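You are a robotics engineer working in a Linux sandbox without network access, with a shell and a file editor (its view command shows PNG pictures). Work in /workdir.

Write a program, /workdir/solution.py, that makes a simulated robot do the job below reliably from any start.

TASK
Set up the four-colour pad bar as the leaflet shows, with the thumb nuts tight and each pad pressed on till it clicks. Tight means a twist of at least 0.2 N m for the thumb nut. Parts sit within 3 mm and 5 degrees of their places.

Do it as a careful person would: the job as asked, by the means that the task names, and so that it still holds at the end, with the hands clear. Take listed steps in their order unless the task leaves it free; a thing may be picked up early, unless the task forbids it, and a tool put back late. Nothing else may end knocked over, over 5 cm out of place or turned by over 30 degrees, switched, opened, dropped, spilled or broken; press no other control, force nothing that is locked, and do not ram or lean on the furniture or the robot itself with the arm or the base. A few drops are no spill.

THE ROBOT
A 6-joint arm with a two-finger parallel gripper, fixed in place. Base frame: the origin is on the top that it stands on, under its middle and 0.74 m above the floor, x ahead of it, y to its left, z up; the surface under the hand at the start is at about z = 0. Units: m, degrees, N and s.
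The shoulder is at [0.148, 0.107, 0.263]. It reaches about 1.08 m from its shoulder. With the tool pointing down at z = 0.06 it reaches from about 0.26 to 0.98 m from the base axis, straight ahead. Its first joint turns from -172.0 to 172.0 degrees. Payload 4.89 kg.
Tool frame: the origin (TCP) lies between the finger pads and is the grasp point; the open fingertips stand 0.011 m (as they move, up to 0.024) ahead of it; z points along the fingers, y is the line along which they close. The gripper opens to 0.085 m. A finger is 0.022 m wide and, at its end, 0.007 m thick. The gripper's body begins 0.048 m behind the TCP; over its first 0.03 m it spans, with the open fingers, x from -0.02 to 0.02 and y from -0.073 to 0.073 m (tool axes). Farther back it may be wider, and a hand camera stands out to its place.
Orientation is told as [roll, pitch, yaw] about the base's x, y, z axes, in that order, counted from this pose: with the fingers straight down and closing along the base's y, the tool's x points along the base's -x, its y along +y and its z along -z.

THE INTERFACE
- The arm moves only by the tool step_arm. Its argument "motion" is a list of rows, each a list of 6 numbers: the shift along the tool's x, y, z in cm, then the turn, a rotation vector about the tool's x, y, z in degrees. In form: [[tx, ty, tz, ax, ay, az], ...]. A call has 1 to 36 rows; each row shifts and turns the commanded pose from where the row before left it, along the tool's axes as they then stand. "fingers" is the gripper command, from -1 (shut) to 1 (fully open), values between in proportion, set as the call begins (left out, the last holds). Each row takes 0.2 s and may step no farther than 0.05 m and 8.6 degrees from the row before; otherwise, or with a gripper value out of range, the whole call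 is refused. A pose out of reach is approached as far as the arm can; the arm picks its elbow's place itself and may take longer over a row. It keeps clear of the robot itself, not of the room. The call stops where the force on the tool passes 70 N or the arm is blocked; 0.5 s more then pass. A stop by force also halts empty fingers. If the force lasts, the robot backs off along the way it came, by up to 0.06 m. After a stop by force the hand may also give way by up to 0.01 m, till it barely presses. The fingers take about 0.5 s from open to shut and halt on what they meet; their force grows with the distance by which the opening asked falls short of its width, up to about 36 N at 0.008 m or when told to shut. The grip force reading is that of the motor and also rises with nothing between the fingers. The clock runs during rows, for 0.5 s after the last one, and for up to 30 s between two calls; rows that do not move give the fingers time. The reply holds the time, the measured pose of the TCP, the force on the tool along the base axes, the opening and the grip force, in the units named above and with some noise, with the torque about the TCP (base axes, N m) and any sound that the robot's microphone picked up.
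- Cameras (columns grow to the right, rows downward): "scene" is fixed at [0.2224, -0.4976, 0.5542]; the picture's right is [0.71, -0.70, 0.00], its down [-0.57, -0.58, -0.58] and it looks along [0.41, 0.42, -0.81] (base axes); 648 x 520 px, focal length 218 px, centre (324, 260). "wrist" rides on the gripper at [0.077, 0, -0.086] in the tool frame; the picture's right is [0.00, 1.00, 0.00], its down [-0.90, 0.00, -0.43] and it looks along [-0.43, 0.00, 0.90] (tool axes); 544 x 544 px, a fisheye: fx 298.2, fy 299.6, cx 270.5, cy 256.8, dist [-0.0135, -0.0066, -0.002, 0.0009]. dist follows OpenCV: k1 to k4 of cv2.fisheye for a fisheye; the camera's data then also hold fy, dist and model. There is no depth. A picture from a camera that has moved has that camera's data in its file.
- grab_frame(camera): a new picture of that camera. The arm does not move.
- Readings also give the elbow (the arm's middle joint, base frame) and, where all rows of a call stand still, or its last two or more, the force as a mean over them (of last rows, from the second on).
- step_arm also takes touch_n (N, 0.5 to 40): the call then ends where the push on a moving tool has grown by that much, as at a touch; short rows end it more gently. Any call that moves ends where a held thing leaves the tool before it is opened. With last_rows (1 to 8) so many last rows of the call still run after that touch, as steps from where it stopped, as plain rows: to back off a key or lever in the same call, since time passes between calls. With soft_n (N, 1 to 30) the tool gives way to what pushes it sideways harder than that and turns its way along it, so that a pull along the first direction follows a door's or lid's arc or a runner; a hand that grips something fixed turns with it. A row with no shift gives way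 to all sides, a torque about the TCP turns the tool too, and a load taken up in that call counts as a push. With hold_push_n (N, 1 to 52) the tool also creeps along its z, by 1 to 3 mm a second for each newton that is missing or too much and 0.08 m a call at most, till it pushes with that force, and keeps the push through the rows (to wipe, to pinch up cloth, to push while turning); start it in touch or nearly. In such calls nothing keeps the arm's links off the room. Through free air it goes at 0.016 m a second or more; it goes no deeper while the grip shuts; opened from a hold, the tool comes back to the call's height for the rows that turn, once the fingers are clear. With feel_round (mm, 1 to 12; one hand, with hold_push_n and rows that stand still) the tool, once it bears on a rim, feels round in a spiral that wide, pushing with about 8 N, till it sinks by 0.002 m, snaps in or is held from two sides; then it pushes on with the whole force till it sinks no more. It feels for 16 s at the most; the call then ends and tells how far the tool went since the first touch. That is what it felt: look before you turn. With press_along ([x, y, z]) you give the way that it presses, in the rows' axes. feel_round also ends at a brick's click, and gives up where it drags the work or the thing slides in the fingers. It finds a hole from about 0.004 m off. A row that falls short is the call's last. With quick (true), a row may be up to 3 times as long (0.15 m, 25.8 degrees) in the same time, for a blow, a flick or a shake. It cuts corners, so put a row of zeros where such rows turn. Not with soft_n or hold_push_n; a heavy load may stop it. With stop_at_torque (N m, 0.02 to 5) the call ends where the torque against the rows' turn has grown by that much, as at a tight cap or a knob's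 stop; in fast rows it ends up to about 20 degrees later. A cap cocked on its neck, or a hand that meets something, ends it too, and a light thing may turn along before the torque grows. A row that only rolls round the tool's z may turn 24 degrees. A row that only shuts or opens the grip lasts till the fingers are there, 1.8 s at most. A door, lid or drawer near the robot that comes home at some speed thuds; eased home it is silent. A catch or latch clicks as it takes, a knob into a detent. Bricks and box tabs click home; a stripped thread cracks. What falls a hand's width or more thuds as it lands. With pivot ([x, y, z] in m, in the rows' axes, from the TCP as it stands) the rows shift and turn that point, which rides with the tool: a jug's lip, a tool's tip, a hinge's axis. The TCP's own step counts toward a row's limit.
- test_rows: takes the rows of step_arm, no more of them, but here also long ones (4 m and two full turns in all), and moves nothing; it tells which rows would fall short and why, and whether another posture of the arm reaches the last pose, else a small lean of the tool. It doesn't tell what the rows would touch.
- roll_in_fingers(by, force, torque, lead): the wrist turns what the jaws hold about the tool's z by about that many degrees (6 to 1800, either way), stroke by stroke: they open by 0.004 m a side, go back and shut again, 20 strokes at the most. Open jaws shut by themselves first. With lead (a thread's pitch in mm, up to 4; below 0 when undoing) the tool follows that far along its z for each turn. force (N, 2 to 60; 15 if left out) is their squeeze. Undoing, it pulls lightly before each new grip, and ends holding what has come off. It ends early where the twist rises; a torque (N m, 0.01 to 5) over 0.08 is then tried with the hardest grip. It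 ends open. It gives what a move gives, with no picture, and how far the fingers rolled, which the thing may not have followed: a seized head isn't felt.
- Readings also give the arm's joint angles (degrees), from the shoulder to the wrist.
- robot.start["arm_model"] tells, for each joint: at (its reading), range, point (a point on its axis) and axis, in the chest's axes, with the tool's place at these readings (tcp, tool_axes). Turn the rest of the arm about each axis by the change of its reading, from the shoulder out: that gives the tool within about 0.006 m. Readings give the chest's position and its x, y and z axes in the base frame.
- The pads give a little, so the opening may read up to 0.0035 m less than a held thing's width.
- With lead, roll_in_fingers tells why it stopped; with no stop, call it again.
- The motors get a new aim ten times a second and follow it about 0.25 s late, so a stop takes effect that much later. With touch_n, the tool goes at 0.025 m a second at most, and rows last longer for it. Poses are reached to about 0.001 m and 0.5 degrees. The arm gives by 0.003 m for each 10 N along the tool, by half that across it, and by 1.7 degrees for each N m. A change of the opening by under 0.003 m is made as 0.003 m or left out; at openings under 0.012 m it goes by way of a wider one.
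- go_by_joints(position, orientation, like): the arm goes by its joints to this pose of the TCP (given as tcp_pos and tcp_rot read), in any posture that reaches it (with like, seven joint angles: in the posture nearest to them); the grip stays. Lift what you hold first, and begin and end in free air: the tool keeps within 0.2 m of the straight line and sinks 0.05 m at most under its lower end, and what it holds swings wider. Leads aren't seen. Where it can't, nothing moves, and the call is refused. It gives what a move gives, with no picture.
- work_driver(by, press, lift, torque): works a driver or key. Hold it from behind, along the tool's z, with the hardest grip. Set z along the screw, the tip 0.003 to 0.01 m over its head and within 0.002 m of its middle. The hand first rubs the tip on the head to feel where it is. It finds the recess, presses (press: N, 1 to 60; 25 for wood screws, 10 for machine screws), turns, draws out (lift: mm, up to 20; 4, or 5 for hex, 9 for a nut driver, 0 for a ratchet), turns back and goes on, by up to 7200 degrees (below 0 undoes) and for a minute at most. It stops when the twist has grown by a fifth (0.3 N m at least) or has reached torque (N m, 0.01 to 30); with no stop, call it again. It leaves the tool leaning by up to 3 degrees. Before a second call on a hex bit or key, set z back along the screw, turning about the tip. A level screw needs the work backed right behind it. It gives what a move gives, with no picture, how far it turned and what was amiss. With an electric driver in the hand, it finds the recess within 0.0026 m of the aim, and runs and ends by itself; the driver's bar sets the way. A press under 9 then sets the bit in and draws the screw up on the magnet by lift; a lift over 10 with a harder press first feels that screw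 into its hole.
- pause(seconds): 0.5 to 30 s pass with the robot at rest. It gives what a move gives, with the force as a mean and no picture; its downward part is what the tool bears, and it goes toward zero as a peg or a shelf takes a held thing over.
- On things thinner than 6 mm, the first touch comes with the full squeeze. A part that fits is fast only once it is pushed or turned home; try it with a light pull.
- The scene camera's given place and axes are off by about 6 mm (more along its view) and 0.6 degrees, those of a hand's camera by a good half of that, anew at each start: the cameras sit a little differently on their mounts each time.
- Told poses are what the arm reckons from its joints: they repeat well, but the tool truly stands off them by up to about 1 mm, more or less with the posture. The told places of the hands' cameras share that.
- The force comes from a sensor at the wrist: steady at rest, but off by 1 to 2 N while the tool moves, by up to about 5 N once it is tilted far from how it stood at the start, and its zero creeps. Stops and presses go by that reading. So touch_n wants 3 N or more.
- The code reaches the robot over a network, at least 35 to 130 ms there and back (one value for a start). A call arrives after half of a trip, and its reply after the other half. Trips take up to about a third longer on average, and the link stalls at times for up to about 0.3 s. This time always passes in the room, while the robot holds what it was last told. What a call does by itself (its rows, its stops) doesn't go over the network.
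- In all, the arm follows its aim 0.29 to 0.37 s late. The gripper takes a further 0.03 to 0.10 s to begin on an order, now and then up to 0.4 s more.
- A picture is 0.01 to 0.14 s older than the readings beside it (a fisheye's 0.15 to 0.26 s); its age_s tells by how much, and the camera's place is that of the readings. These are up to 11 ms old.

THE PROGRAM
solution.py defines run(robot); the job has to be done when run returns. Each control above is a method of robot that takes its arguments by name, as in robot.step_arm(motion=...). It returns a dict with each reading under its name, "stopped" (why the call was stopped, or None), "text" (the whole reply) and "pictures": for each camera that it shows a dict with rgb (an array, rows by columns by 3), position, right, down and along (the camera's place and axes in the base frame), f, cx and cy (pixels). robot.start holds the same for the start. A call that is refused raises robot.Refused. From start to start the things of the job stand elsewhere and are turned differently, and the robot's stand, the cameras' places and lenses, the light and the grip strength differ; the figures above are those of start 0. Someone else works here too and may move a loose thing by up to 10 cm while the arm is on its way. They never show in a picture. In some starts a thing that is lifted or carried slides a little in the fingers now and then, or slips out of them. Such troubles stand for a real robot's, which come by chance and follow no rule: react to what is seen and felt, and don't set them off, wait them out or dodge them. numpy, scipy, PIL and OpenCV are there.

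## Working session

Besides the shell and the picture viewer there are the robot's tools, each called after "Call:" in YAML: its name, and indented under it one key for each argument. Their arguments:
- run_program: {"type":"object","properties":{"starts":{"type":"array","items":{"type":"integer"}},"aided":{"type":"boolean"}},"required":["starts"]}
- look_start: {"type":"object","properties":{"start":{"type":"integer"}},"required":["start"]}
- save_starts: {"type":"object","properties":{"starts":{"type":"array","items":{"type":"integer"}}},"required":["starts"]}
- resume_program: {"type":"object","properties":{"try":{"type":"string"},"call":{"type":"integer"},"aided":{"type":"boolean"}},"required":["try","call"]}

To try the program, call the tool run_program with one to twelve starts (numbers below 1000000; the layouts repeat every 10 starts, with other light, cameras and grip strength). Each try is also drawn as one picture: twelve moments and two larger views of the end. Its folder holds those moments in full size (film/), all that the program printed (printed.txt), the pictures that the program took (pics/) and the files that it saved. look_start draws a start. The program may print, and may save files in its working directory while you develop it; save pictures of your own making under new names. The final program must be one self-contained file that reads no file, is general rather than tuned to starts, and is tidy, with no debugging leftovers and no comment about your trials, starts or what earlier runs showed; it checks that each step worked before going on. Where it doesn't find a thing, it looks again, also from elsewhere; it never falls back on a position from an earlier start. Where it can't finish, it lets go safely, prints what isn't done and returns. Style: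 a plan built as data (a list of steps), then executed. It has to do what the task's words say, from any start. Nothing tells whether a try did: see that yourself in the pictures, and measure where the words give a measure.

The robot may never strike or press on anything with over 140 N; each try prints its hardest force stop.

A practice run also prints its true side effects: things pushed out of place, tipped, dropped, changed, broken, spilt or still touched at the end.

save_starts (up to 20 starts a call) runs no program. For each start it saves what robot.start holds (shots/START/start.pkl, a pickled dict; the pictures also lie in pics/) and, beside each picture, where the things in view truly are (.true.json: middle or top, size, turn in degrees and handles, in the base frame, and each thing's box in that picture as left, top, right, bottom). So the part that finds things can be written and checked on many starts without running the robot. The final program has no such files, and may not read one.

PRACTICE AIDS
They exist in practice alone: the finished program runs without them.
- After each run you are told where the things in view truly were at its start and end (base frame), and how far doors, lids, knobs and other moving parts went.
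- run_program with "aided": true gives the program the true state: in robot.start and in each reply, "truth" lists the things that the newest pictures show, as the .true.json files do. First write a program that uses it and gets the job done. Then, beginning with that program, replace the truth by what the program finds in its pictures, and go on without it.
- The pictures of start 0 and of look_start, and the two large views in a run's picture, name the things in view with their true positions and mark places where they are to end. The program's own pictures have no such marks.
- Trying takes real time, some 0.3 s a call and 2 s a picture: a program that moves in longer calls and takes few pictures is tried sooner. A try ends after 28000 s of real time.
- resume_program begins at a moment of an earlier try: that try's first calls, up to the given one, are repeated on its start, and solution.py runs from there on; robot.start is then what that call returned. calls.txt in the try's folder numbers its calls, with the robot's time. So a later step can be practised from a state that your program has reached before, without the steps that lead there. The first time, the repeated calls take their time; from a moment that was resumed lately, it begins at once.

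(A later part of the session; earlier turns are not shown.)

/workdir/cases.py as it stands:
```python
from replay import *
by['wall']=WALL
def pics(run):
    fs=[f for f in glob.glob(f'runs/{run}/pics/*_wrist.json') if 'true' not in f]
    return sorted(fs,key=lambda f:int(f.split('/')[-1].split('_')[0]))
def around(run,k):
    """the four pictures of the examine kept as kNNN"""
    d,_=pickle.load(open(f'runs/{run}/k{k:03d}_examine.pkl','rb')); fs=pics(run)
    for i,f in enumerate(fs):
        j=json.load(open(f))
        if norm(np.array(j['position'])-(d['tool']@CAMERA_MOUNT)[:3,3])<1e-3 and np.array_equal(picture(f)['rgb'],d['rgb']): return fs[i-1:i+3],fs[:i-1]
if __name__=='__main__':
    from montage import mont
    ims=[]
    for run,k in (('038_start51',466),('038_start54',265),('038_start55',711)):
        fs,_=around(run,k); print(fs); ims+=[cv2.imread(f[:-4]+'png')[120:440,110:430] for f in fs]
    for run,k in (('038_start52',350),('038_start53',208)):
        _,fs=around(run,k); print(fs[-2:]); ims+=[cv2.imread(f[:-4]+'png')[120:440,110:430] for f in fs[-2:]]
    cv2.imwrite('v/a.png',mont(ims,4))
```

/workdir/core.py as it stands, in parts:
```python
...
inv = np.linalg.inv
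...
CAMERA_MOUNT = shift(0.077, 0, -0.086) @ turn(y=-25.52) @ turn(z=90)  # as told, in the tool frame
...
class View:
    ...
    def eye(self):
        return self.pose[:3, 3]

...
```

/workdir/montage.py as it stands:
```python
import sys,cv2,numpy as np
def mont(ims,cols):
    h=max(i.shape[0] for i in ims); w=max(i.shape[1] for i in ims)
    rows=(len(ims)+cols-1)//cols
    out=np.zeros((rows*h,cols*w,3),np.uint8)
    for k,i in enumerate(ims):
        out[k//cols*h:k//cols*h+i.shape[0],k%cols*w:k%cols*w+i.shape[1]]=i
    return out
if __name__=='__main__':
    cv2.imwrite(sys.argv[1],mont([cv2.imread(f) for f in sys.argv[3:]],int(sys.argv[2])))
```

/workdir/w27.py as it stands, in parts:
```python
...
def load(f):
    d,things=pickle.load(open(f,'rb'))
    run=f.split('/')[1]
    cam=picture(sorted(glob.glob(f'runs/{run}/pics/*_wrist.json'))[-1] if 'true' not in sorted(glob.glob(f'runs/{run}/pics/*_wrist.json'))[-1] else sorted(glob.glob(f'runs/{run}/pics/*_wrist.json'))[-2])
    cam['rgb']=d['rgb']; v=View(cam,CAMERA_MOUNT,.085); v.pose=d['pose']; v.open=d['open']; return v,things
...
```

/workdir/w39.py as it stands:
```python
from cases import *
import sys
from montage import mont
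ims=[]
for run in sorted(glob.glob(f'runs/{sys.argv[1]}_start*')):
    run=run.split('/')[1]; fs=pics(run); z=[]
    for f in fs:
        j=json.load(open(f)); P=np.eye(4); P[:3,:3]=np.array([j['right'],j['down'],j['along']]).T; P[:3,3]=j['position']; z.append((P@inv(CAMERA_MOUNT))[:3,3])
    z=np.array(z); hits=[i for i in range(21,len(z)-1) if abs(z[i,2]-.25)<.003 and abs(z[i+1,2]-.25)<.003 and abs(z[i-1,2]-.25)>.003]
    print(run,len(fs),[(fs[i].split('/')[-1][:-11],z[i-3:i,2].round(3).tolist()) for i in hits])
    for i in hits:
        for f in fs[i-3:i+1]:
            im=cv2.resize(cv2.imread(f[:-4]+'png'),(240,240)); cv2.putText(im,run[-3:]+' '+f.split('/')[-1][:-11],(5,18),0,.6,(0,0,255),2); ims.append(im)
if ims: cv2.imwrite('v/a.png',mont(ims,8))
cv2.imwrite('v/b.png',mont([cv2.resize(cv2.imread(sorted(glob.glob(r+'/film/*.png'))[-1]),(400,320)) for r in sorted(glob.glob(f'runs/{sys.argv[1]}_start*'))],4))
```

Call:
run_program:
  starts: [112,113,114,115,116,117,118,119,120,121,122,123]

```text
start 112: the program ran to its end; ended at 1553 s after 662 calls; force stops 1, the hardest at 70 N; side effects: none; picture: runs/041_start112/film.png
truly, at the start (base frame, m): spacer block middle [0.284, -0.164, 0.004], turned -82.0 degrees; pad holder middle [0.76, -0.19, 0.009], turned 179.0 degrees; spacer block middle [0.462, -0.255, 0.01], turned -52.0 degrees; pad holder middle [0.861, -0.008, 0.009], turned -179.0 degrees; spacer block middle [0.272, -0.028, 0.006], turned 3.0 degrees; pad holder middle [0.654, -0.169, 0.009], turned 39.0 degrees; spacer block middle [0.331, -0.28, 0.008], turned 21.0 degrees; pad holder middle [0.996, -0.113, 0.009], turned -82.0 degrees; thumb nut middle [0.398, 0.111, 0.007], turned -20.0 degrees; silicone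 pad middle [0.841, -0.133, 0.02], turned 132.0 degrees; thumb nut middle [0.319, 0.069, 0.007], turned -92.0 degrees; silicone pad middle [0.459, -0.157, 0.022], turned 166.0 degrees; thumb nut middle [0.393, 0.031, 0.007], turned -155.0 degrees; silicone pad middle [0.354, -0.034, 0.026], turned 157.0 degrees; silicone pad middle [0.619, -0.286, 0.024], turned 44.0 degrees; leaflet middle [0.666, 0.242, 0.133], turned -9.0 degrees
truly, at the end (base frame, m): spacer block middle [0.477, -0.045, 0.028], turned 0.0 degrees; pad holder middle [0.477, -0.045, 0.041], turned 0.0 degrees; spacer block middle [0.559, -0.045, 0.034], turned 0.0 degrees; pad holder middle [0.559, -0.045, 0.053], turned 0.0 degrees; spacer block middle [0.641, -0.045, 0.03], turned 0.0 degrees; pad holder middle [0.641, -0.045, 0.045], turned 0.0 degrees; spacer block middle [0.723, -0.045, 0.032], turned 0.0 degrees; pad holder middle [0.723, -0.045, 0.049], turned 0.0 degrees; thumb nut middle [0.559, -0.077, 0.06], turned -138.0 degrees; silicone pad middle [0.477, -0.021, 0.07], turned -154.0 degrees; thumb nut middle [0.641, -0.077, 0.052], turned 157.0 degrees; silicone pad middle [0.559, -0.021, 0.076], turned 119.0 degrees; thumb nut middle [0.477, -0.077, 0.048], turned 111.0 degrees; silicone pad middle [0.64, -0.022, 0.072], turned 107.0 degrees; thumb nut middle [0.723, -0.077, 0.056], turned 22.0 degrees; silicone pad middle [0.723, -0.021, 0.074], turned 2.0 degrees
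The pad bar is set up: every nut is tight and every pad has clicked.

start 113: the program ran to its end; ended at 1587 s after 945 calls; force stops 0; side effects: none; picture: runs/041_start113/film.png
truly, at the start (base frame, m): spacer block middle [0.259, -0.196, 0.004], turned 14.0 degrees; pad holder middle [0.455, -0.703, 0.009], turned -151.0 degrees; spacer block middle [-0.04, -0.258, 0.01], turned -50.0 degrees; pad holder middle [0.632, -0.781, 0.009], turned 119.0 degrees; spacer block middle [0.136, -0.421, 0.006], turned -79.0 degrees; pad holder middle [0.593, -0.61, 0.009], turned 21.0 degrees; spacer block middle [0.132, -0.566, 0.008], turned -151.0 degrees; pad holder middle [0.367, -0.597, 0.009], turned 6.0 degrees; thumb nut middle [0.196, -0.271, 0.007], turned -72.0 degrees; silicone pad middle [0.206, -0.511, 0.02], turned -76.0 degrees; thumb nut middle [0.276, -0.666, 0.007], turned -6.0 degrees; silicone pad middle [0.384, -0.739, 0.022], turned 150.0 degrees; thumb nut middle [0.307, -0.709, 0.007], turned -4.0 degrees; silicone pad middle [0.387, -0.339, 0.026], turned -167.0 degrees; thumb nut middle [0.006, -0.388, 0.007], turned 117.0 degrees; silicone pad middle [0.409, -0.824, 0.024], turned 26.0 degrees
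truly, at the end (base frame, m): spacer block middle [0.27, -0.333, 0.028], turned -45.0 degrees; pad holder middle [0.271, -0.333, 0.041], turned -45.0 degrees; spacer block middle [0.329, -0.391, 0.034], turned -45.0 degrees; pad holder middle [0.445, -0.507, 0.049], turned -45.0 degrees; spacer block middle [0.387, -0.449, 0.03], turned -45.0 degrees; pad holder middle [0.387, -0.449, 0.045], turned -45.0 degrees; spacer block middle [0.444, -0.507, 0.032], turned -45.0 degrees; pad holder middle [0.328, -0.391, 0.053], turned -45.0 degrees; thumb nut middle [0.363, -0.472, 0.052], turned -154.0 degrees; silicone pad middle [0.287, -0.316, 0.07], turned 65.0 degrees; thumb nut middle [0.247, -0.356, 0.048], turned -75.0 degrees; silicone pad middle [0.345, -0.375, 0.076], turned 82.0 degrees; thumb nut middle [0.305, -0.414, 0.06], turned -83.0 degrees; silicone pad middle [0.403, -0.432, 0.072], turned -169.0 degrees; thumb nut middle [0.421, -0.53, 0.056], turned 23.0 degrees; silicone pad middle [0.461, -0.491, 0.074], turned -27.0 degrees
The pad bar is set up: every nut is tight and every pad has clicked.

start 114: the program ran to its end; ended at 1401 s after 505 calls; force stops 0; side effects: none; picture: runs/041_start114/film.png
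truly, at the start (base frame, m): spacer block middle [0.555, 0.021, 0.004], turned -33.0 degrees; pad holder middle [0.673, -0.341, 0.009], turned 100.0 degrees; spacer block middle [0.22, -0.303, 0.01], turned 44.0 degrees; pad holder middle [0.844, -0.334, 0.009], turned 74.0 degrees; spacer block middle [0.384, -0.107, 0.006], turned 3.0 degrees; pad holder middle [1.061, -0.197, 0.009], turned -32.0 degrees; spacer block middle [0.474, -0.253, 0.008], turned -159.0 degrees; pad holder middle [0.833, -0.023, 0.009], turned 112.0 degrees; thumb nut middle [0.388, -0.212, 0.007], turned 156.0 degrees; silicone pad middle [0.836, -0.225, 0.02], turned -153.0 degrees; thumb nut middle [0.453, 0.049, 0.007], turned -34.0 degrees; silicone pad middle [0.945, -0.287, 0.022], turned -157.0 degrees; thumb nut middle [0.564, -0.268, 0.007], turned -79.0 degrees; silicone pad middle [0.269, -0.129, 0.026], turned 1.0 degrees; thumb nut middle [0.431, -0.001, 0.007], turned -81.0 degrees; silicone pad middle [0.627, -0.211, 0.024], turned -92.0 degrees
truly, at the end (base frame, m): spacer block middle [0.477, -0.095, 0.028], turned 0.0 degrees; pad holder middle [0.477, -0.095, 0.041], turned 0.0 degrees; spacer block middle [0.559, -0.095, 0.034], turned 0.0 degrees; pad holder middle [0.641, -0.094, 0.045], turned 0.0 degrees; spacer block middle [0.641, -0.095, 0.03], turned 0.0 degrees; pad holder middle [0.723, -0.094, 0.049], turned 0.0 degrees; spacer block middle [0.724, -0.094, 0.032], turned 0.0 degrees; pad holder middle [0.559, -0.094, 0.053], turned 0.0 degrees; thumb nut middle [0.641, -0.127, 0.052], turned 96.0 degrees; silicone pad middle [0.477, -0.071, 0.07], turned -178.0 degrees; thumb nut middle [0.559, -0.127, 0.06], turned -127.0 degrees; silicone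 pad middle [0.559, -0.071, 0.076], turned 134.0 degrees; thumb nut middle [0.477, -0.127, 0.048], turned -159.0 degrees; silicone pad middle [0.641, -0.071, 0.072], turned -38.0 degrees; thumb nut middle [0.723, -0.127, 0.056], turned -146.0 degrees; silicone pad middle [0.723, -0.071, 0.074], turned -145.0 degrees
The pad bar is set up: every nut is tight and every pad has clicked.

start 115: the program ran to its end; ended at 1414 s after 549 calls; force stops 0; side effects: none; picture: runs/041_start115/film.png
truly, at the start (base frame, m): spacer block middle [0.089, 0.347, 0.004], turned 114.0 degrees; pad holder middle [0.222, 0.652, 0.009], turned -95.0 degrees; spacer block middle [0.329, 0.453, 0.01], turned -146.0 degrees; pad holder middle [0.164, 0.945, 0.009], turned 143.0 degrees; spacer block middle [0.072, 0.251, 0.006], turned 58.0 degrees; pad holder middle [0.041, 0.841, 0.009], turned -127.0 degrees; spacer block middle [0.239, 0.28, 0.008], turned -9.0 degrees; pad holder middle [0.286, 0.875, 0.009], turned 106.0 degrees; thumb nut middle [0.009, 0.478, 0.007], turned 120.0 degrees; silicone pad middle [0.201, 0.556, 0.02], turned -81.0 degrees; thumb nut middle [0.016, 0.644, 0.007], turned 144.0 degrees; silicone pad middle [0.182, 0.763, 0.022], turned -98.0 degrees; thumb nut middle [0.243, 0.719, 0.007], turned 133.0 degrees; silicone pad middle [0.201, 0.422, 0.026], turned 14.0 degrees; thumb nut middle [0.296, 0.557, 0.007], turned -44.0 degrees; silicone pad middle [0.336, 0.726, 0.024], turned 173.0 degrees
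truly, at the end (base frame, m): spacer block middle [0.095, 0.477, 0.028], turned 90.0 degrees; pad holder middle [0.095, 0.477, 0.041], turned 90.0 degrees; spacer block middle [0.094, 0.559, 0.034], turned 90.0 degrees; pad holder middle [0.094, 0.723, 0.049], turned 90.0 degrees; spacer block middle [0.095, 0.641, 0.03], turned 90.0 degrees; pad holder middle [0.095, 0.56, 0.053], turned 90.0 degrees; spacer block middle [0.094, 0.723, 0.032], turned 90.0 degrees; pad holder middle [0.094, 0.641, 0.045], turned 90.0 degrees; thumb nut middle [0.127, 0.723, 0.056], turned 42.0 degrees; silicone pad middle [0.071, 0.478, 0.07], turned 21.0 degrees; thumb nut middle [0.127, 0.641, 0.052], turned 118.0 degrees; silicone pad middle [0.071, 0.56, 0.076], turned -110.0 degrees; thumb nut middle [0.127, 0.477, 0.048], turned 44.0 degrees; silicone pad middle [0.071, 0.642, 0.072], turned -34.0 degrees; thumb nut middle [0.127, 0.559, 0.06], turned -140.0 degrees; silicone pad middle [0.071, 0.723, 0.074], turned 114.0 degrees
The pad bar is set up: every nut is tight and every pad has clicked.

start 116: the program ran to its end; ended at 1442 s after 583 calls; force stops 0; side effects: none; picture: runs/041_start116/film.png
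truly, at the start (base frame, m): spacer block middle [0.267, -0.266, 0.004], turned -156.0 degrees; pad holder middle [0.642, -0.302, 0.009], turned -1.0 degrees; spacer block middle [0.449, -0.232, 0.01], turned -121.0 degrees; pad holder middle [0.991, -0.212, 0.009], turned -93.0 degrees; spacer block middle [0.355, 0.091, 0.006], turned 19.0 degrees; pad holder middle [0.844, -0.229, 0.009], turned -89.0 degrees; spacer block middle [0.309, -0.138, 0.008], turned -25.0 degrees; pad holder middle [0.935, -0.001, 0.009], turned -77.0 degrees; thumb nut middle [0.546, -0.176, 0.007], turned -125.0 degrees; silicone pad middle [0.563, -0.262, 0.02], turned 18.0 degrees; thumb nut middle [0.483, -0.326, 0.007], turned -27.0 degrees; silicone pad middle [0.735, -0.326, 0.022], turned 79.0 degrees; thumb nut middle [0.364, -0.25, 0.007], turned 173.0 degrees; silicone pad middle [0.398, -0.326, 0.026], turned -4.0 degrees; thumb nut middle [0.661, -0.208, 0.007], turned 174.0 degrees; silicone pad middle [0.746, -0.194, 0.024], turned -82.0 degrees
truly, at the end (base frame, m): spacer block middle [0.478, -0.094, 0.028], turned 0.0 degrees; pad holder middle [0.641, -0.094, 0.045], turned 0.0 degrees; spacer block middle [0.56, -0.095, 0.034], turned 0.0 degrees; pad holder middle [0.723, -0.094, 0.049], turned 0.0 degrees; spacer block middle [0.641, -0.094, 0.03], turned 0.0 degrees; pad holder middle [0.478, -0.094, 0.041], turned 0.0 degrees; spacer block middle [0.723, -0.094, 0.032], turned 0.0 degrees; pad holder middle [0.559, -0.094, 0.053], turned 0.0 degrees; thumb nut middle [0.723, -0.127, 0.056], turned 24.0 degrees; silicone pad middle [0.478, -0.071, 0.07], turned -92.0 degrees; thumb nut middle [0.559, -0.127, 0.06], turned -82.0 degrees; silicone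 pad middle [0.559, -0.07, 0.076], turned 25.0 degrees; thumb nut middle [0.641, -0.127, 0.052], turned 115.0 degrees; silicone pad middle [0.641, -0.07, 0.072], turned -40.0 degrees; thumb nut middle [0.477, -0.127, 0.048], turned 86.0 degrees; silicone pad middle [0.723, -0.07, 0.074], turned -110.0 degrees
The pad bar is set up: every nut is tight and every pad has clicked.

start 117: the program ran to its end; ended at 1601 s after 594 calls; force stops 0; side effects: none; picture: runs/041_start117/film.png
truly, at the start (base frame, m): spacer block middle [0.358, 0.051, 0.004], turned 40.0 degrees; pad holder middle [0.893, -0.282, 0.009], turned -6.0 degrees; spacer block middle [0.391, -0.282, 0.01], turned -140.0 degrees; pad holder middle [1.004, -0.273, 0.009], turned -154.0 degrees; spacer block middle [0.267, -0.038, 0.006], turned -176.0 degrees; pad holder middle [0.793, -0.234, 0.009], turned -79.0 degrees; spacer block middle [0.251, -0.306, 0.008], turned 99.0 degrees; pad holder middle [0.937, -0.037, 0.009], turned 58.0 degrees; thumb nut middle [0.661, -0.195, 0.007], turned -1.0 degrees; silicone pad middle [0.57, 0.002, 0.02], turned 34.0 degrees; thumb nut middle [0.401, -0.074, 0.007], turned 66.0 degrees; silicone pad middle [0.516, -0.276, 0.022], turned 22.0 degrees; thumb nut middle [0.353, -0.177, 0.007], turned 137.0 degrees; silicone pad middle [0.47, -0.187, 0.026], turned 29.0 degrees; thumb nut middle [0.676, -0.243, 0.007], turned -27.0 degrees; silicone pad middle [0.809, -0.013, 0.024], turned -69.0 degrees
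truly, at the end (base frame, m): spacer block middle [0.477, -0.095, 0.028], turned 0.0 degrees; pad holder middle [0.56, -0.095, 0.053], turned 0.0 degrees; spacer block middle [0.559, -0.094, 0.034], turned 0.0 degrees; pad holder middle [0.723, -0.094, 0.049], turned 0.0 degrees; spacer block middle [0.641, -0.095, 0.03], turned 0.0 degrees; pad holder middle [0.477, -0.095, 0.041], turned 0.0 degrees; spacer block middle [0.723, -0.094, 0.032], turned 0.0 degrees; pad holder middle [0.641, -0.095, 0.045], turned 0.0 degrees; thumb nut middle [0.477, -0.127, 0.048], turned -78.0 degrees; silicone pad middle [0.477, -0.071, 0.07], turned -178.0 degrees; thumb nut middle [0.723, -0.127, 0.056], turned -48.0 degrees; silicone pad middle [0.56, -0.071, 0.076], turned -26.0 degrees; thumb nut middle [0.641, -0.127, 0.052], turned 86.0 degrees; silicone pad middle [0.641, -0.071, 0.072], turned -127.0 degrees; thumb nut middle [0.559, -0.127, 0.06], turned -89.0 degrees; silicone pad middle [0.723, -0.07, 0.074], turned -162.0 degrees
The pad bar is set up: every nut is tight and every pad has clicked.

start 118: the program ran to its end; ended at 1416 s after 525 calls; force stops 0; side effects: none; picture: runs/041_start118/film.png
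truly, at the start (base frame, m): spacer block middle [0.608, -0.651, 0.004], turned -47.0 degrees; pad holder middle [0.253, -0.133, 0.009], turned 124.0 degrees; spacer block middle [0.642, -0.429, 0.01], turned 59.0 degrees; pad holder middle [0.489, -0.288, 0.009], turned -133.0 degrees; spacer block middle [0.477, -0.502, 0.006], turned -146.0 degrees; pad holder middle [0.132, -0.433, 0.009], turned -149.0 degrees; spacer block middle [0.666, -0.743, 0.008], turned -38.0 degrees; pad holder middle [0.391, -0.202, 0.009], turned -28.0 degrees; thumb nut middle [0.252, -0.517, 0.007], turned -136.0 degrees; silicone pad middle [0.327, -0.314, 0.02], turned 142.0 degrees; thumb nut middle [0.465, -0.35, 0.007], turned -84.0 degrees; silicone pad middle [0.292, -0.617, 0.022], turned 154.0 degrees; thumb nut middle [0.169, -0.313, 0.007], turned -50.0 degrees; silicone pad middle [0.526, -0.427, 0.026], turned -170.0 degrees; thumb nut middle [0.35, -0.701, 0.007], turned -61.0 degrees; silicone pad middle [0.424, -0.392, 0.024], turned -132.0 degrees
truly, at the end (base frame, m): spacer block middle [0.437, -0.586, 0.028], turned 135.0 degrees; pad holder middle [0.263, -0.413, 0.049], turned 135.0 degrees; spacer block middle [0.378, -0.528, 0.034], turned 135.0 degrees; pad holder middle [0.437, -0.586, 0.041], turned 135.0 degrees; spacer block middle [0.32, -0.47, 0.03], turned -45.0 degrees; pad holder middle [0.379, -0.529, 0.053], turned 135.0 degrees; spacer block middle [0.263, -0.412, 0.032], turned 135.0 degrees; pad holder middle [0.321, -0.47, 0.045], turned 135.0 degrees; thumb nut middle [0.286, -0.389, 0.056], turned 39.0 degrees; silicone pad middle [0.42, -0.603, 0.07], turned -44.0 degrees; thumb nut middle [0.344, -0.447, 0.052], turned -148.0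 degrees; silicone pad middle [0.362, -0.545, 0.076], turned 92.0 degrees; thumb nut middle [0.402, -0.505, 0.06], turned -122.0 degrees; silicone pad middle [0.304, -0.487, 0.072], turned 118.0 degrees; thumb nut middle [0.46, -0.563, 0.048], turned -135.0 degrees; silicone pad middle [0.246, -0.429, 0.074], turned 148.0 degrees
The pad bar is set up: every nut is tight and every pad has clicked.

start 119: the program ran to its end; ended at 1490 s after 557 calls; force stops 0; side effects: none; picture: runs/041_start119/film.png
truly, at the start (base frame, m): spacer block middle [0.323, -0.117, 0.004], turned -14.0 degrees; pad holder middle [0.801, -0.672, 0.009], turned 28.0 degrees; spacer block middle [0.225, -0.365, 0.01], turned -58.0 degrees; pad holder middle [0.658, -0.689, 0.009], turned 124.0 degrees; spacer block middle [0.408, -0.038, 0.006], turned 92.0 degrees; pad holder middle [0.761, -0.516, 0.009], turned -170.0 degrees; spacer block middle [0.182, -0.262, 0.008], turned 139.0 degrees; pad holder middle [0.613, -0.578, 0.009], turned 115.0 degrees; thumb nut middle [0.524, -0.608, 0.007], turned 141.0 degrees; silicone pad middle [0.556, -0.677, 0.02], turned -59.0 degrees; thumb nut middle [0.362, -0.327, 0.007], turned -59.0 degrees; silicone pad middle [0.642, -0.372, 0.022], turned 107.0 degrees; thumb nut middle [0.41, -0.576, 0.007], turned -156.0 degrees; silicone pad middle [0.353, -0.423, 0.026], turned 150.0 degrees; thumb nut middle [0.328, -0.554, 0.007], turned -139.0 degrees; silicone pad middle [0.468, -0.523, 0.024], turned -102.0 degrees
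truly, at the end (base frame, m): spacer block middle [0.412, -0.263, 0.028], turned -45.0 degrees; pad holder middle [0.586, -0.437, 0.049], turned -45.0 degrees; spacer block middle [0.47, -0.321, 0.034], turned -45.0 degrees; pad holder middle [0.528, -0.379, 0.045], turned -45.0 degrees; spacer block middle [0.528, -0.379, 0.03], turned -45.0 degrees; pad holder middle [0.412, -0.263, 0.041], turned -45.0 degrees; spacer block middle [0.586, -0.437, 0.032], turned -45.0 degrees; pad holder middle [0.47, -0.321, 0.053], turned -45.0 degrees; thumb nut middle [0.447, -0.344, 0.06], turned 41.0 degrees; silicone pad middle [0.429, -0.246, 0.07], turned 138.0 degrees; thumb nut middle [0.563, -0.46, 0.056], turned 96.0 degrees; silicone pad middle [0.486, -0.304, 0.076], turned 95.0 degrees; thumb nut middle [0.389, -0.286, 0.048], turned 111.0 degrees; silicone pad middle [0.545, -0.362, 0.072], turned 98.0 degrees; thumb nut middle [0.505, -0.402, 0.052], turned 131.0 degrees; silicone pad middle [0.602, -0.421, 0.074], turned -159.0 degrees
The pad bar is set up: every nut is tight and every pad has clicked.

start 120: the program ran to its end; ended at 1345 s after 492 calls; force stops 0; side effects: none; picture: runs/041_start120/film.png
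truly, at the start (base frame, m): spacer block middle [0.359, -0.168, 0.004], turned -139.0 degrees; pad holder middle [0.586, -0.753, 0.009], turned -54.0 degrees; spacer block middle [0.19, -0.323, 0.01], turned -162.0 degrees; pad holder middle [0.698, -0.443, 0.009], turned -148.0 degrees; spacer block middle [0.212, -0.19, 0.006], turned -68.0 degrees; pad holder middle [0.725, -0.794, 0.009], turned 158.0 degrees; spacer block middle [0.292, -0.256, 0.008], turned 138.0 degrees; pad holder middle [0.698, -0.642, 0.009], turned 94.0 degrees; thumb nut middle [0.363, -0.535, 0.007], turned -11.0 degrees; silicone pad middle [0.472, -0.325, 0.02], turned 4.0 degrees; thumb nut middle [0.522, -0.386, 0.007], turned 141.0 degrees; silicone pad middle [0.311, -0.625, 0.022], turned -145.0 degrees; thumb nut middle [0.418, -0.607, 0.007], turned 137.0 degrees; silicone pad middle [0.247, -0.544, 0.026], turned -43.0 degrees; thumb nut middle [0.436, -0.551, 0.007], turned 36.0 degrees; silicone pad middle [0.571, -0.578, 0.024], turned 42.0 degrees
truly, at the end (base frame, m): spacer block middle [0.341, -0.333, 0.028], turned -45.0 degrees; pad holder middle [0.457, -0.449, 0.045], turned -45.0 degrees; spacer block middle [0.399, -0.391, 0.034], turned -45.0 degrees; pad holder middle [0.341, -0.333, 0.041], turned -45.0 degrees; spacer block middle [0.457, -0.449, 0.03], turned -45.0 degrees; pad holder middle [0.516, -0.507, 0.049], turned -45.0 degrees; spacer block middle [0.515, -0.507, 0.032], turned -45.0 degrees; pad holder middle [0.399, -0.391, 0.053], turned -45.0 degrees; thumb nut middle [0.318, -0.356, 0.048], turned -90.0 degrees; silicone pad middle [0.358, -0.317, 0.07], turned 163.0 degrees; thumb nut middle [0.492, -0.53, 0.056], turned 90.0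 degrees; silicone pad middle [0.416, -0.374, 0.076], turned 156.0 degrees; thumb nut middle [0.376, -0.414, 0.06], turned 45.0 degrees; silicone pad middle [0.474, -0.433, 0.072], turned -95.0 degrees; thumb nut middle [0.434, -0.472, 0.052], turned -1.0 degrees; silicone pad middle [0.532, -0.491, 0.074], turned -35.0 degrees
The pad bar is set up: every nut is tight and every pad has clicked.

start 121: the program ran to its end; ended at 1353 s after 508 calls; force stops 0; side effects: none; picture: runs/041_start121/film.png
truly, at the start (base frame, m): spacer block middle [0.364, -0.13, 0.004], turned 71.0 degrees; pad holder middle [0.897, -0.191, 0.009], turned 60.0 degrees; spacer block middle [0.42, -0.283, 0.01], turned -50.0 degrees; pad holder middle [1.028, -0.228, 0.009], turned 0.0 degrees; spacer block middle [0.229, -0.023, 0.006], turned -25.0 degrees; pad holder middle [0.618, -0.192, 0.009], turned 87.0 degrees; spacer block middle [0.229, -0.25, 0.008], turned -4.0 degrees; pad holder middle [0.94, -0.019, 0.009], turned 144.0 degrees; thumb nut middle [0.55, -0.296, 0.007], turned -87.0 degrees; silicone pad middle [0.736, -0.296, 0.02], turned -75.0 degrees; thumb nut middle [0.748, -0.198, 0.007], turned 59.0 degrees; silicone pad middle [0.807, -0.051, 0.022], turned -104.0 degrees; thumb nut middle [0.64, -0.349, 0.007], turned -86.0 degrees; silicone pad middle [0.617, -0.274, 0.026], turned -44.0 degrees; thumb nut middle [0.63, -0.021, 0.007], turned 16.0 degrees; silicone pad middle [0.418, 0.002, 0.024], turned -151.0 degrees
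truly, at the end (base frame, m): spacer block middle [0.477, -0.094, 0.028], turned 0.0 degrees; pad holder middle [0.559, -0.094, 0.053], turned 0.0 degrees; spacer block middle [0.559, -0.094, 0.034], turned 0.0 degrees; pad holder middle [0.723, -0.094, 0.049], turned 0.0 degrees; spacer block middle [0.642, -0.094, 0.03], turned 0.0 degrees; pad holder middle [0.641, -0.094, 0.045], turned 0.0 degrees; spacer block middle [0.724, -0.094, 0.032], turned 0.0 degrees; pad holder middle [0.477, -0.095, 0.041], turned 0.0 degrees; thumb nut middle [0.559, -0.127, 0.06], turned -160.0 degrees; silicone pad middle [0.477, -0.071, 0.07], turned -147.0 degrees; thumb nut middle [0.477, -0.127, 0.048], turned -30.0 degrees; silicone pad middle [0.559, -0.071, 0.076], turned 169.0 degrees; thumb nut middle [0.641, -0.127, 0.052], turned -158.0 degrees; silicone pad middle [0.641, -0.071, 0.072], turned -88.0 degrees; thumb nut middle [0.723, -0.127, 0.056], turned -16.0 degrees; silicone pad middle [0.723, -0.071, 0.074], turned 155.0 degrees
The pad bar is set up: every nut is tight and every pad has clicked.

start 122: the program ran to its end; ended at 1404 s after 539 calls; force stops 0; side effects: none; picture: runs/041_start122/film.png
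truly, at the start (base frame, m): spacer block middle [0.284, -0.164, 0.004], turned -82.0 degrees; pad holder middle [0.76, -0.189, 0.009], turned 179.0 degrees; spacer block middle [0.462, -0.255, 0.01], turned -52.0 degrees; pad holder middle [0.861, -0.008, 0.009], turned -179.0 degrees; spacer block middle [0.272, -0.028, 0.006], turned 3.0 degrees; pad holder middle [0.654, -0.168, 0.009], turned 39.0 degrees; spacer block middle [0.331, -0.28, 0.008], turned 21.0 degrees; pad holder middle [0.996, -0.112, 0.009], turned -82.0 degrees; thumb nut middle [0.398, 0.112, 0.007], turned -20.0 degrees; silicone pad middle [0.841, -0.132, 0.02], turned 132.0 degrees; thumb nut middle [0.319, 0.069, 0.007], turned -91.0 degrees; silicone pad middle [0.459, -0.157, 0.022], turned 166.0 degrees; thumb nut middle [0.393, 0.031, 0.007], turned -155.0 degrees; silicone pad middle [0.354, -0.034, 0.026], turned 157.0 degrees; thumb nut middle [0.973, -0.28, 0.007], turned 105.0 degrees; silicone pad middle [0.619, -0.285, 0.024], turned 44.0 degrees
truly, at the end (base frame, m): spacer block middle [0.477, -0.045, 0.028], turned 0.0 degrees; pad holder middle [0.477, -0.045, 0.041], turned 0.0 degrees; spacer block middle [0.559, -0.045, 0.034], turned 0.0 degrees; pad holder middle [0.559, -0.044, 0.053], turned 0.0 degrees; spacer block middle [0.641, -0.044, 0.03], turned 0.0 degrees; pad holder middle [0.642, -0.044, 0.045], turned 0.0 degrees; spacer block middle [0.723, -0.044, 0.032], turned 0.0 degrees; pad holder middle [0.724, -0.044, 0.049], turned 0.0 degrees; thumb nut middle [0.559, -0.077, 0.06], turned -137.0 degrees; silicone pad middle [0.477, -0.021, 0.07], turned -166.0 degrees; thumb nut middle [0.641, -0.077, 0.052], turned 133.0 degrees; silicone pad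 middle [0.559, -0.02, 0.076], turned 115.0 degrees; thumb nut middle [0.477, -0.077, 0.048], turned 113.0 degrees; silicone pad middle [0.642, -0.021, 0.072], turned 97.0 degrees; thumb nut middle [0.723, -0.077, 0.056], turned 29.0 degrees; silicone pad middle [0.724, -0.021, 0.074], turned -13.0 degrees
The pad bar is set up: every nut is tight and every pad has clicked.

start 123: the program ran to its end; ended at 1532 s after 955 calls; force stops 0; side effects: none; picture: runs/041_start123/film.png
truly, at the start (base frame, m): spacer block middle [0.259, -0.196, 0.004], turned 14.0 degrees; pad holder middle [0.455, -0.703, 0.009], turned -151.0 degrees; spacer block middle [-0.04, -0.258, 0.01], turned -50.0 degrees; pad holder middle [0.632, -0.781, 0.009], turned 119.0 degrees; spacer block middle [0.136, -0.421, 0.006], turned -79.0 degrees; pad holder middle [0.593, -0.61, 0.009], turned 21.0 degrees; spacer block middle [0.132, -0.566, 0.008], turned -151.0 degrees; pad holder middle [0.367, -0.597, 0.009], turned 6.0 degrees; thumb nut middle [0.196, -0.271, 0.007], turned -72.0 degrees; silicone pad middle [0.206, -0.511, 0.02], turned -76.0 degrees; thumb nut middle [0.276, -0.666, 0.007], turned -6.0 degrees; silicone pad middle [0.384, -0.739, 0.022], turned 150.0 degrees; thumb nut middle [0.307, -0.709, 0.007], turned -4.0 degrees; silicone pad middle [0.387, -0.339, 0.026], turned -167.0 degrees; thumb nut middle [0.006, -0.388, 0.007], turned 117.0 degrees; silicone pad middle [0.409, -0.824, 0.024], turned 26.0 degrees
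truly, at the end (base frame, m): spacer block middle [0.27, -0.334, 0.028], turned -45.0 degrees; pad holder middle [0.27, -0.334, 0.041], turned -45.0 degrees; spacer block middle [0.328, -0.391, 0.034], turned -45.0 degrees; pad holder middle [0.444, -0.507, 0.049], turned -45.0 degrees; spacer block middle [0.386, -0.449, 0.03], turned -45.0 degrees; pad holder middle [0.387, -0.449, 0.045], turned -45.0 degrees; spacer block middle [0.444, -0.507, 0.032], turned -45.0 degrees; pad holder middle [0.328, -0.391, 0.053], turned -45.0 degrees; thumb nut middle [0.363, -0.472, 0.052], turned -174.0 degrees; silicone pad middle [0.287, -0.317, 0.07], turned 60.0 degrees; thumb nut middle [0.247, -0.356, 0.048], turned -82.0 degrees; silicone pad middle [0.344, -0.375, 0.076], turned 87.0 degrees; thumb nut middle [0.305, -0.414, 0.06], turned -86.0 degrees; silicone pad middle [0.403, -0.432, 0.072], turned -156.0 degrees; thumb nut middle [0.421, -0.53, 0.056], turned 7.0 degrees; silicone pad middle [0.461, -0.491, 0.074], turned -31.0 degrees
The pad bar is set up: every nut is tight and every pad has clicked.
```

```bash
cd /workdir; export OMP_NUM_THREADS=1 OPENBLAS_NUM_THREADS=1; python w39.py 041; cat > w40.py <<'E'
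from cases import *
import sys
run=sys.argv[1]; out=[]
for f in pics(run):
    j=json.load(open(f)); P=np.eye(4); P[:3,:3]=np.array([j['right'],j['down'],j['along']]).T; P[:3,3]=j['position']; T=P@inv(CAMERA_MOUNT)
    n=int(f.split('/')[-1].split('_')[0])
    if int(sys.argv[2])<=n<=int(sys.argv[3]): out.append(f"{n}:{(T[:3,3]*1000).round().astype(int).tolist()}")
print(' '.join(out))
E
python w40.py 041_start112 80 700; cp v/a.png v/c.png
```

```text
041_start112 161 []
041_start113 125 []
041_start114 117 []
041_start115 131 [('412', [0.075, 0.027, 0.202])]
041_start116 148 []
041_start117 147 [('272', [0.079, 0.027, 0.203]), ('309', [0.077, 0.024, 0.203]), ('512', [0.115, 0.023, 0.203])]
041_start118 127 [('134', [0.077, 0.031, 0.203])]
041_start119 137 [('267', [0.077, 0.024, 0.203]), ('524', [0.111, 0.024, 0.203])]
041_start120 116 []
041_start121 123 []
041_start122 126 []
041_start123 126 []
81:[285, -166, 25] 94:[540, -164, 68] 99:[540, -165, 24] 104:[477, -45, 106] 107:[477, -46, 48] 112:[477, -45, 89] 116:[461, -256, 79] 121:[462, -257, 24] 125:[559, -45, 118] 129:[559, -46, 78] 132:[559, -46, 48] 137:[559, -46, 101] 142:[271, -37, 73] 146:[271, -36, 26] 158:[419, -244, 71] 163:[418, -244, 24] 168:[640, -46, 110] 171:[640, -46, 49] 175:[640, -45, 93] 180:[330, -281, 75] 184:[330, -282, 25] 189:[722, -46, 114] 192:[723, -46, 49] 196:[723, -46, 97] 203:[759, -191, 77] 207:[760, -191, 24] 213:[477, -45, 106] 216:[477, -45, 56] 220:[477, -45, 99] 226:[860, -9, 76] 230:[861, -9, 24] 234:[558, -45, 118] 238:[558, -45, 67] 242:[558, -45, 112] 246:[652, -169, 77] 250:[653, -170, 24] 255:[640, -46, 110] 258:[640, -46, 60] 262:[640, -46, 103] 266:[993, -114, 79] 271:[993, -113, 26] 282:[859, -24, 77] 287:[859, -25, 24] 291:[722, -46, 114] 294:[722, -46, 64] 298:[722, -46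, 107] 304:[392, 30, 75] 308:[392, 30, 27] 312:[476, -78, 109] 315:[477, -78, 77] 320:[476, -78, 114] 334:[599, -46, 203] 337:[476, -79, 114] 342:[477, -78, 114] 346:[397, 111, 75] 351:[397, 111, 27] 355:[558, -78, 121] 358:[559, -78, 96] 361:[559, -77, 89] 365:[558, -77, 126] 376:[559, -78, 126] 381:[320, 68, 76] 385:[320, 68, 29] 396:[380, -245, 76] 400:[380, -246, 27] 404:[640, -79, 114] 408:[641, -78, 81] 412:[640, -79, 118] 423:[641, -78, 118] 427:[967, -279, 77] 431:[968, -279, 29] 443:[799, -264, 75] 447:[798, -264, 27] 451:[722, -77, 116] 454:[723, -77, 84] 458:[722, -77, 122] 469:[722, -77, 122] 473:[847, -140, 112] 477:[847, -141, 33] 489:[818, -191, 115] 493:[817, -191, 23] 497:[476, -22, 98] 500:[476, -22, 71] 503:[476, -22, 71] 506:[476, -22, 71] 510:[476, -22, 71] 513:[477, -22, 71] 516:[475, -23, 73] 519:[477, -24, 72] 522:[476, -21, 73] 525:[476, -22, 72] 528:[477, -21, 72] 531:[475, -21, 73] 534:[477, -21, 70] 538:[477, -19, 73] 542:[475, -21, 72] 545:[478, -21, 72] 548:[475, -19, 72] 551:[476, -23, 72] 554:[478, -21, 73] 557:[474, -21, 73] 560:[477, -23, 70] 563:[477, -20, 73] 566:[475, -24, 72] 569:[477, -23, 71] 572:[477, -22, 71] 575:[476, -22, 70] 579:[476, -22, 71] 589:[598, -46, 203] 593:[559, -184, 115] 597:[558, -185, 24] 601:[476, -22, 97] 605:[477, -23, 72] 608:[476, -23, 73] 611:[476, -23, 72] 614:[476, -24, 73] 617:[477, -22, 67] 621:[477, -22, 155] 628:[476, -23, 155] 632:[458, -158, 103] 636:[458, -158, 24] 640:[558, -22, 111] 643:[558, -23, 79] 647:[558, -23, 155] 654:[558, -22, 154] 658:[353, -35, 110] 662:[353, -35, 25] 667:[640, -22, 104] 670:[640, -22, 72] 674:[639, -22, 155] 681:[639, -23, 154] 685:[617, -286, 106] 689:[618, -286, 23] 693:[722, -22, 106] 696:[723, -22, 79] 699:[722, -21, 79]
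```

View /workdir/v/a.png

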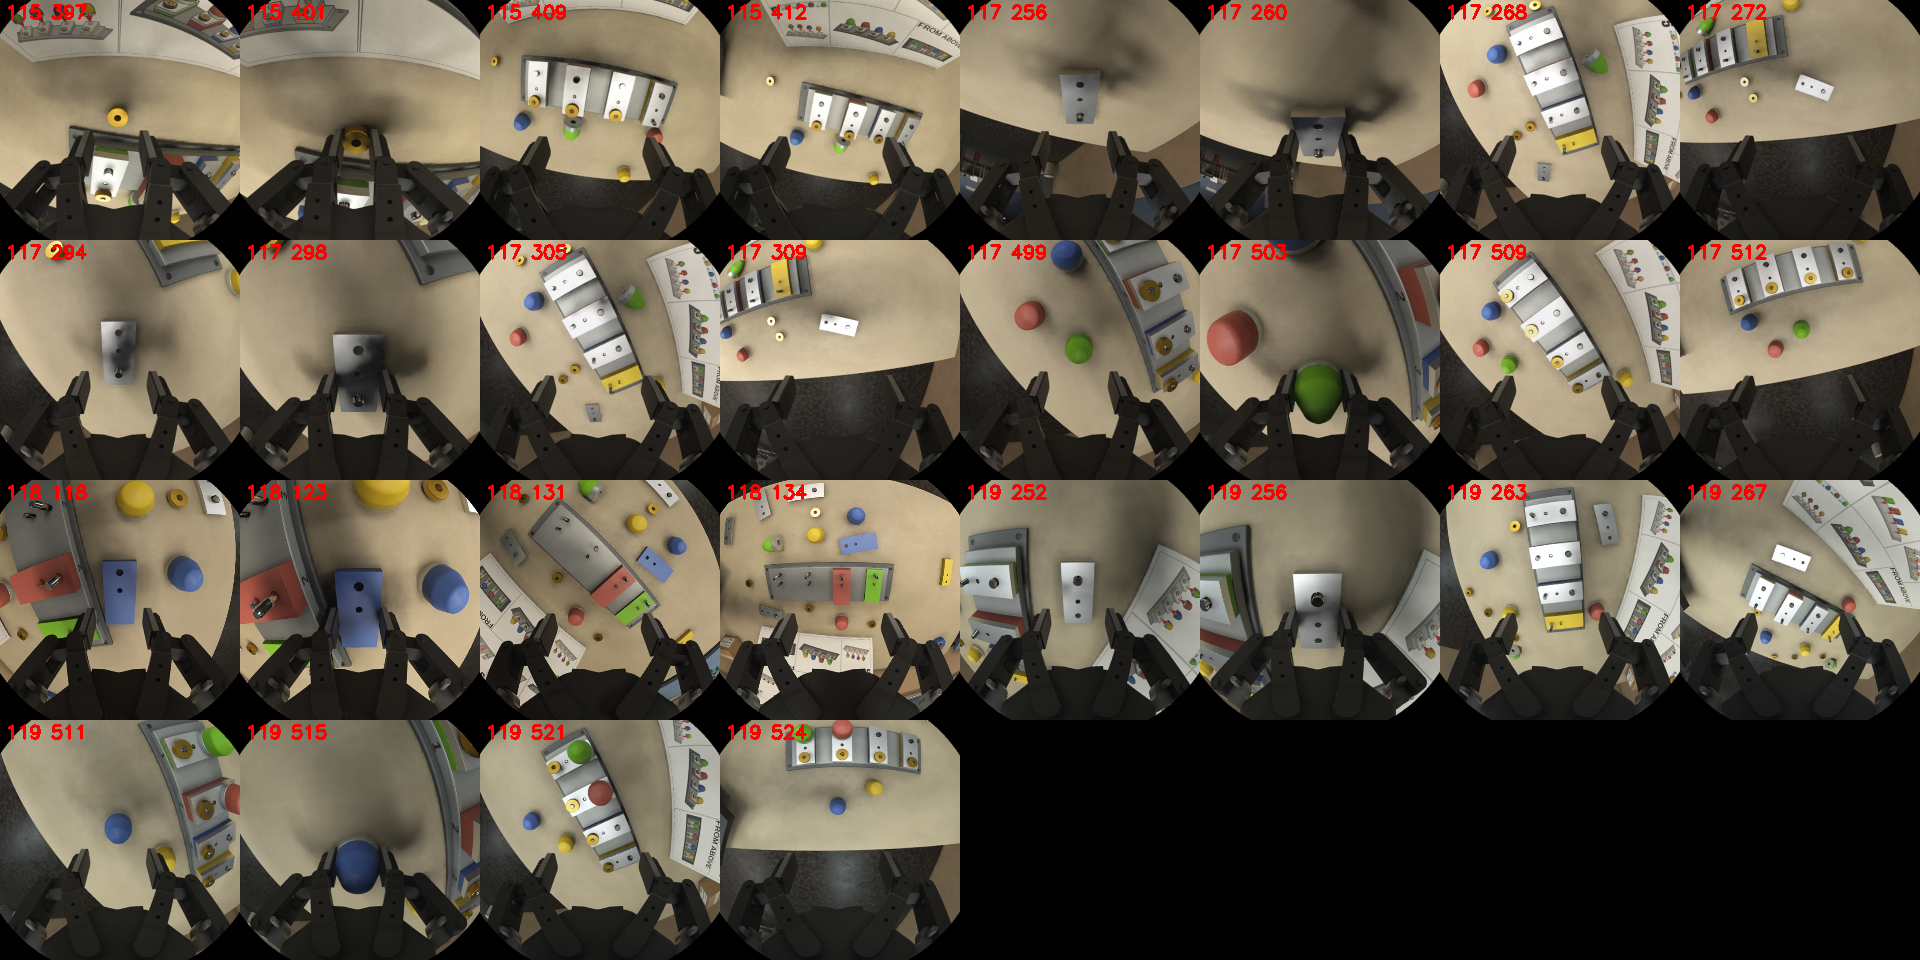

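```bash
cd /workdir && cmp solution.py sol_040.py && echo same && wc -l solution.py && ls runs | tail -30 && cat runs/041_start112/printed.txt | tail -30
```

```text
same
1875 solution.py
038_start55
038_start56
038_start57
038_start58
038_start59
039_start68
040_start100
040_start101
040_start102
040_start103
040_start104
040_start105
040_start106
040_start107
040_start108
040_start109
040_start110
040_start111
041_start112
041_start113
041_start114
041_start115
041_start116
041_start117
041_start118
041_start119
041_start120
041_start121
041_start122
041_start123
The pad bar is set up: every nut is tight and every pad has clicked.
```

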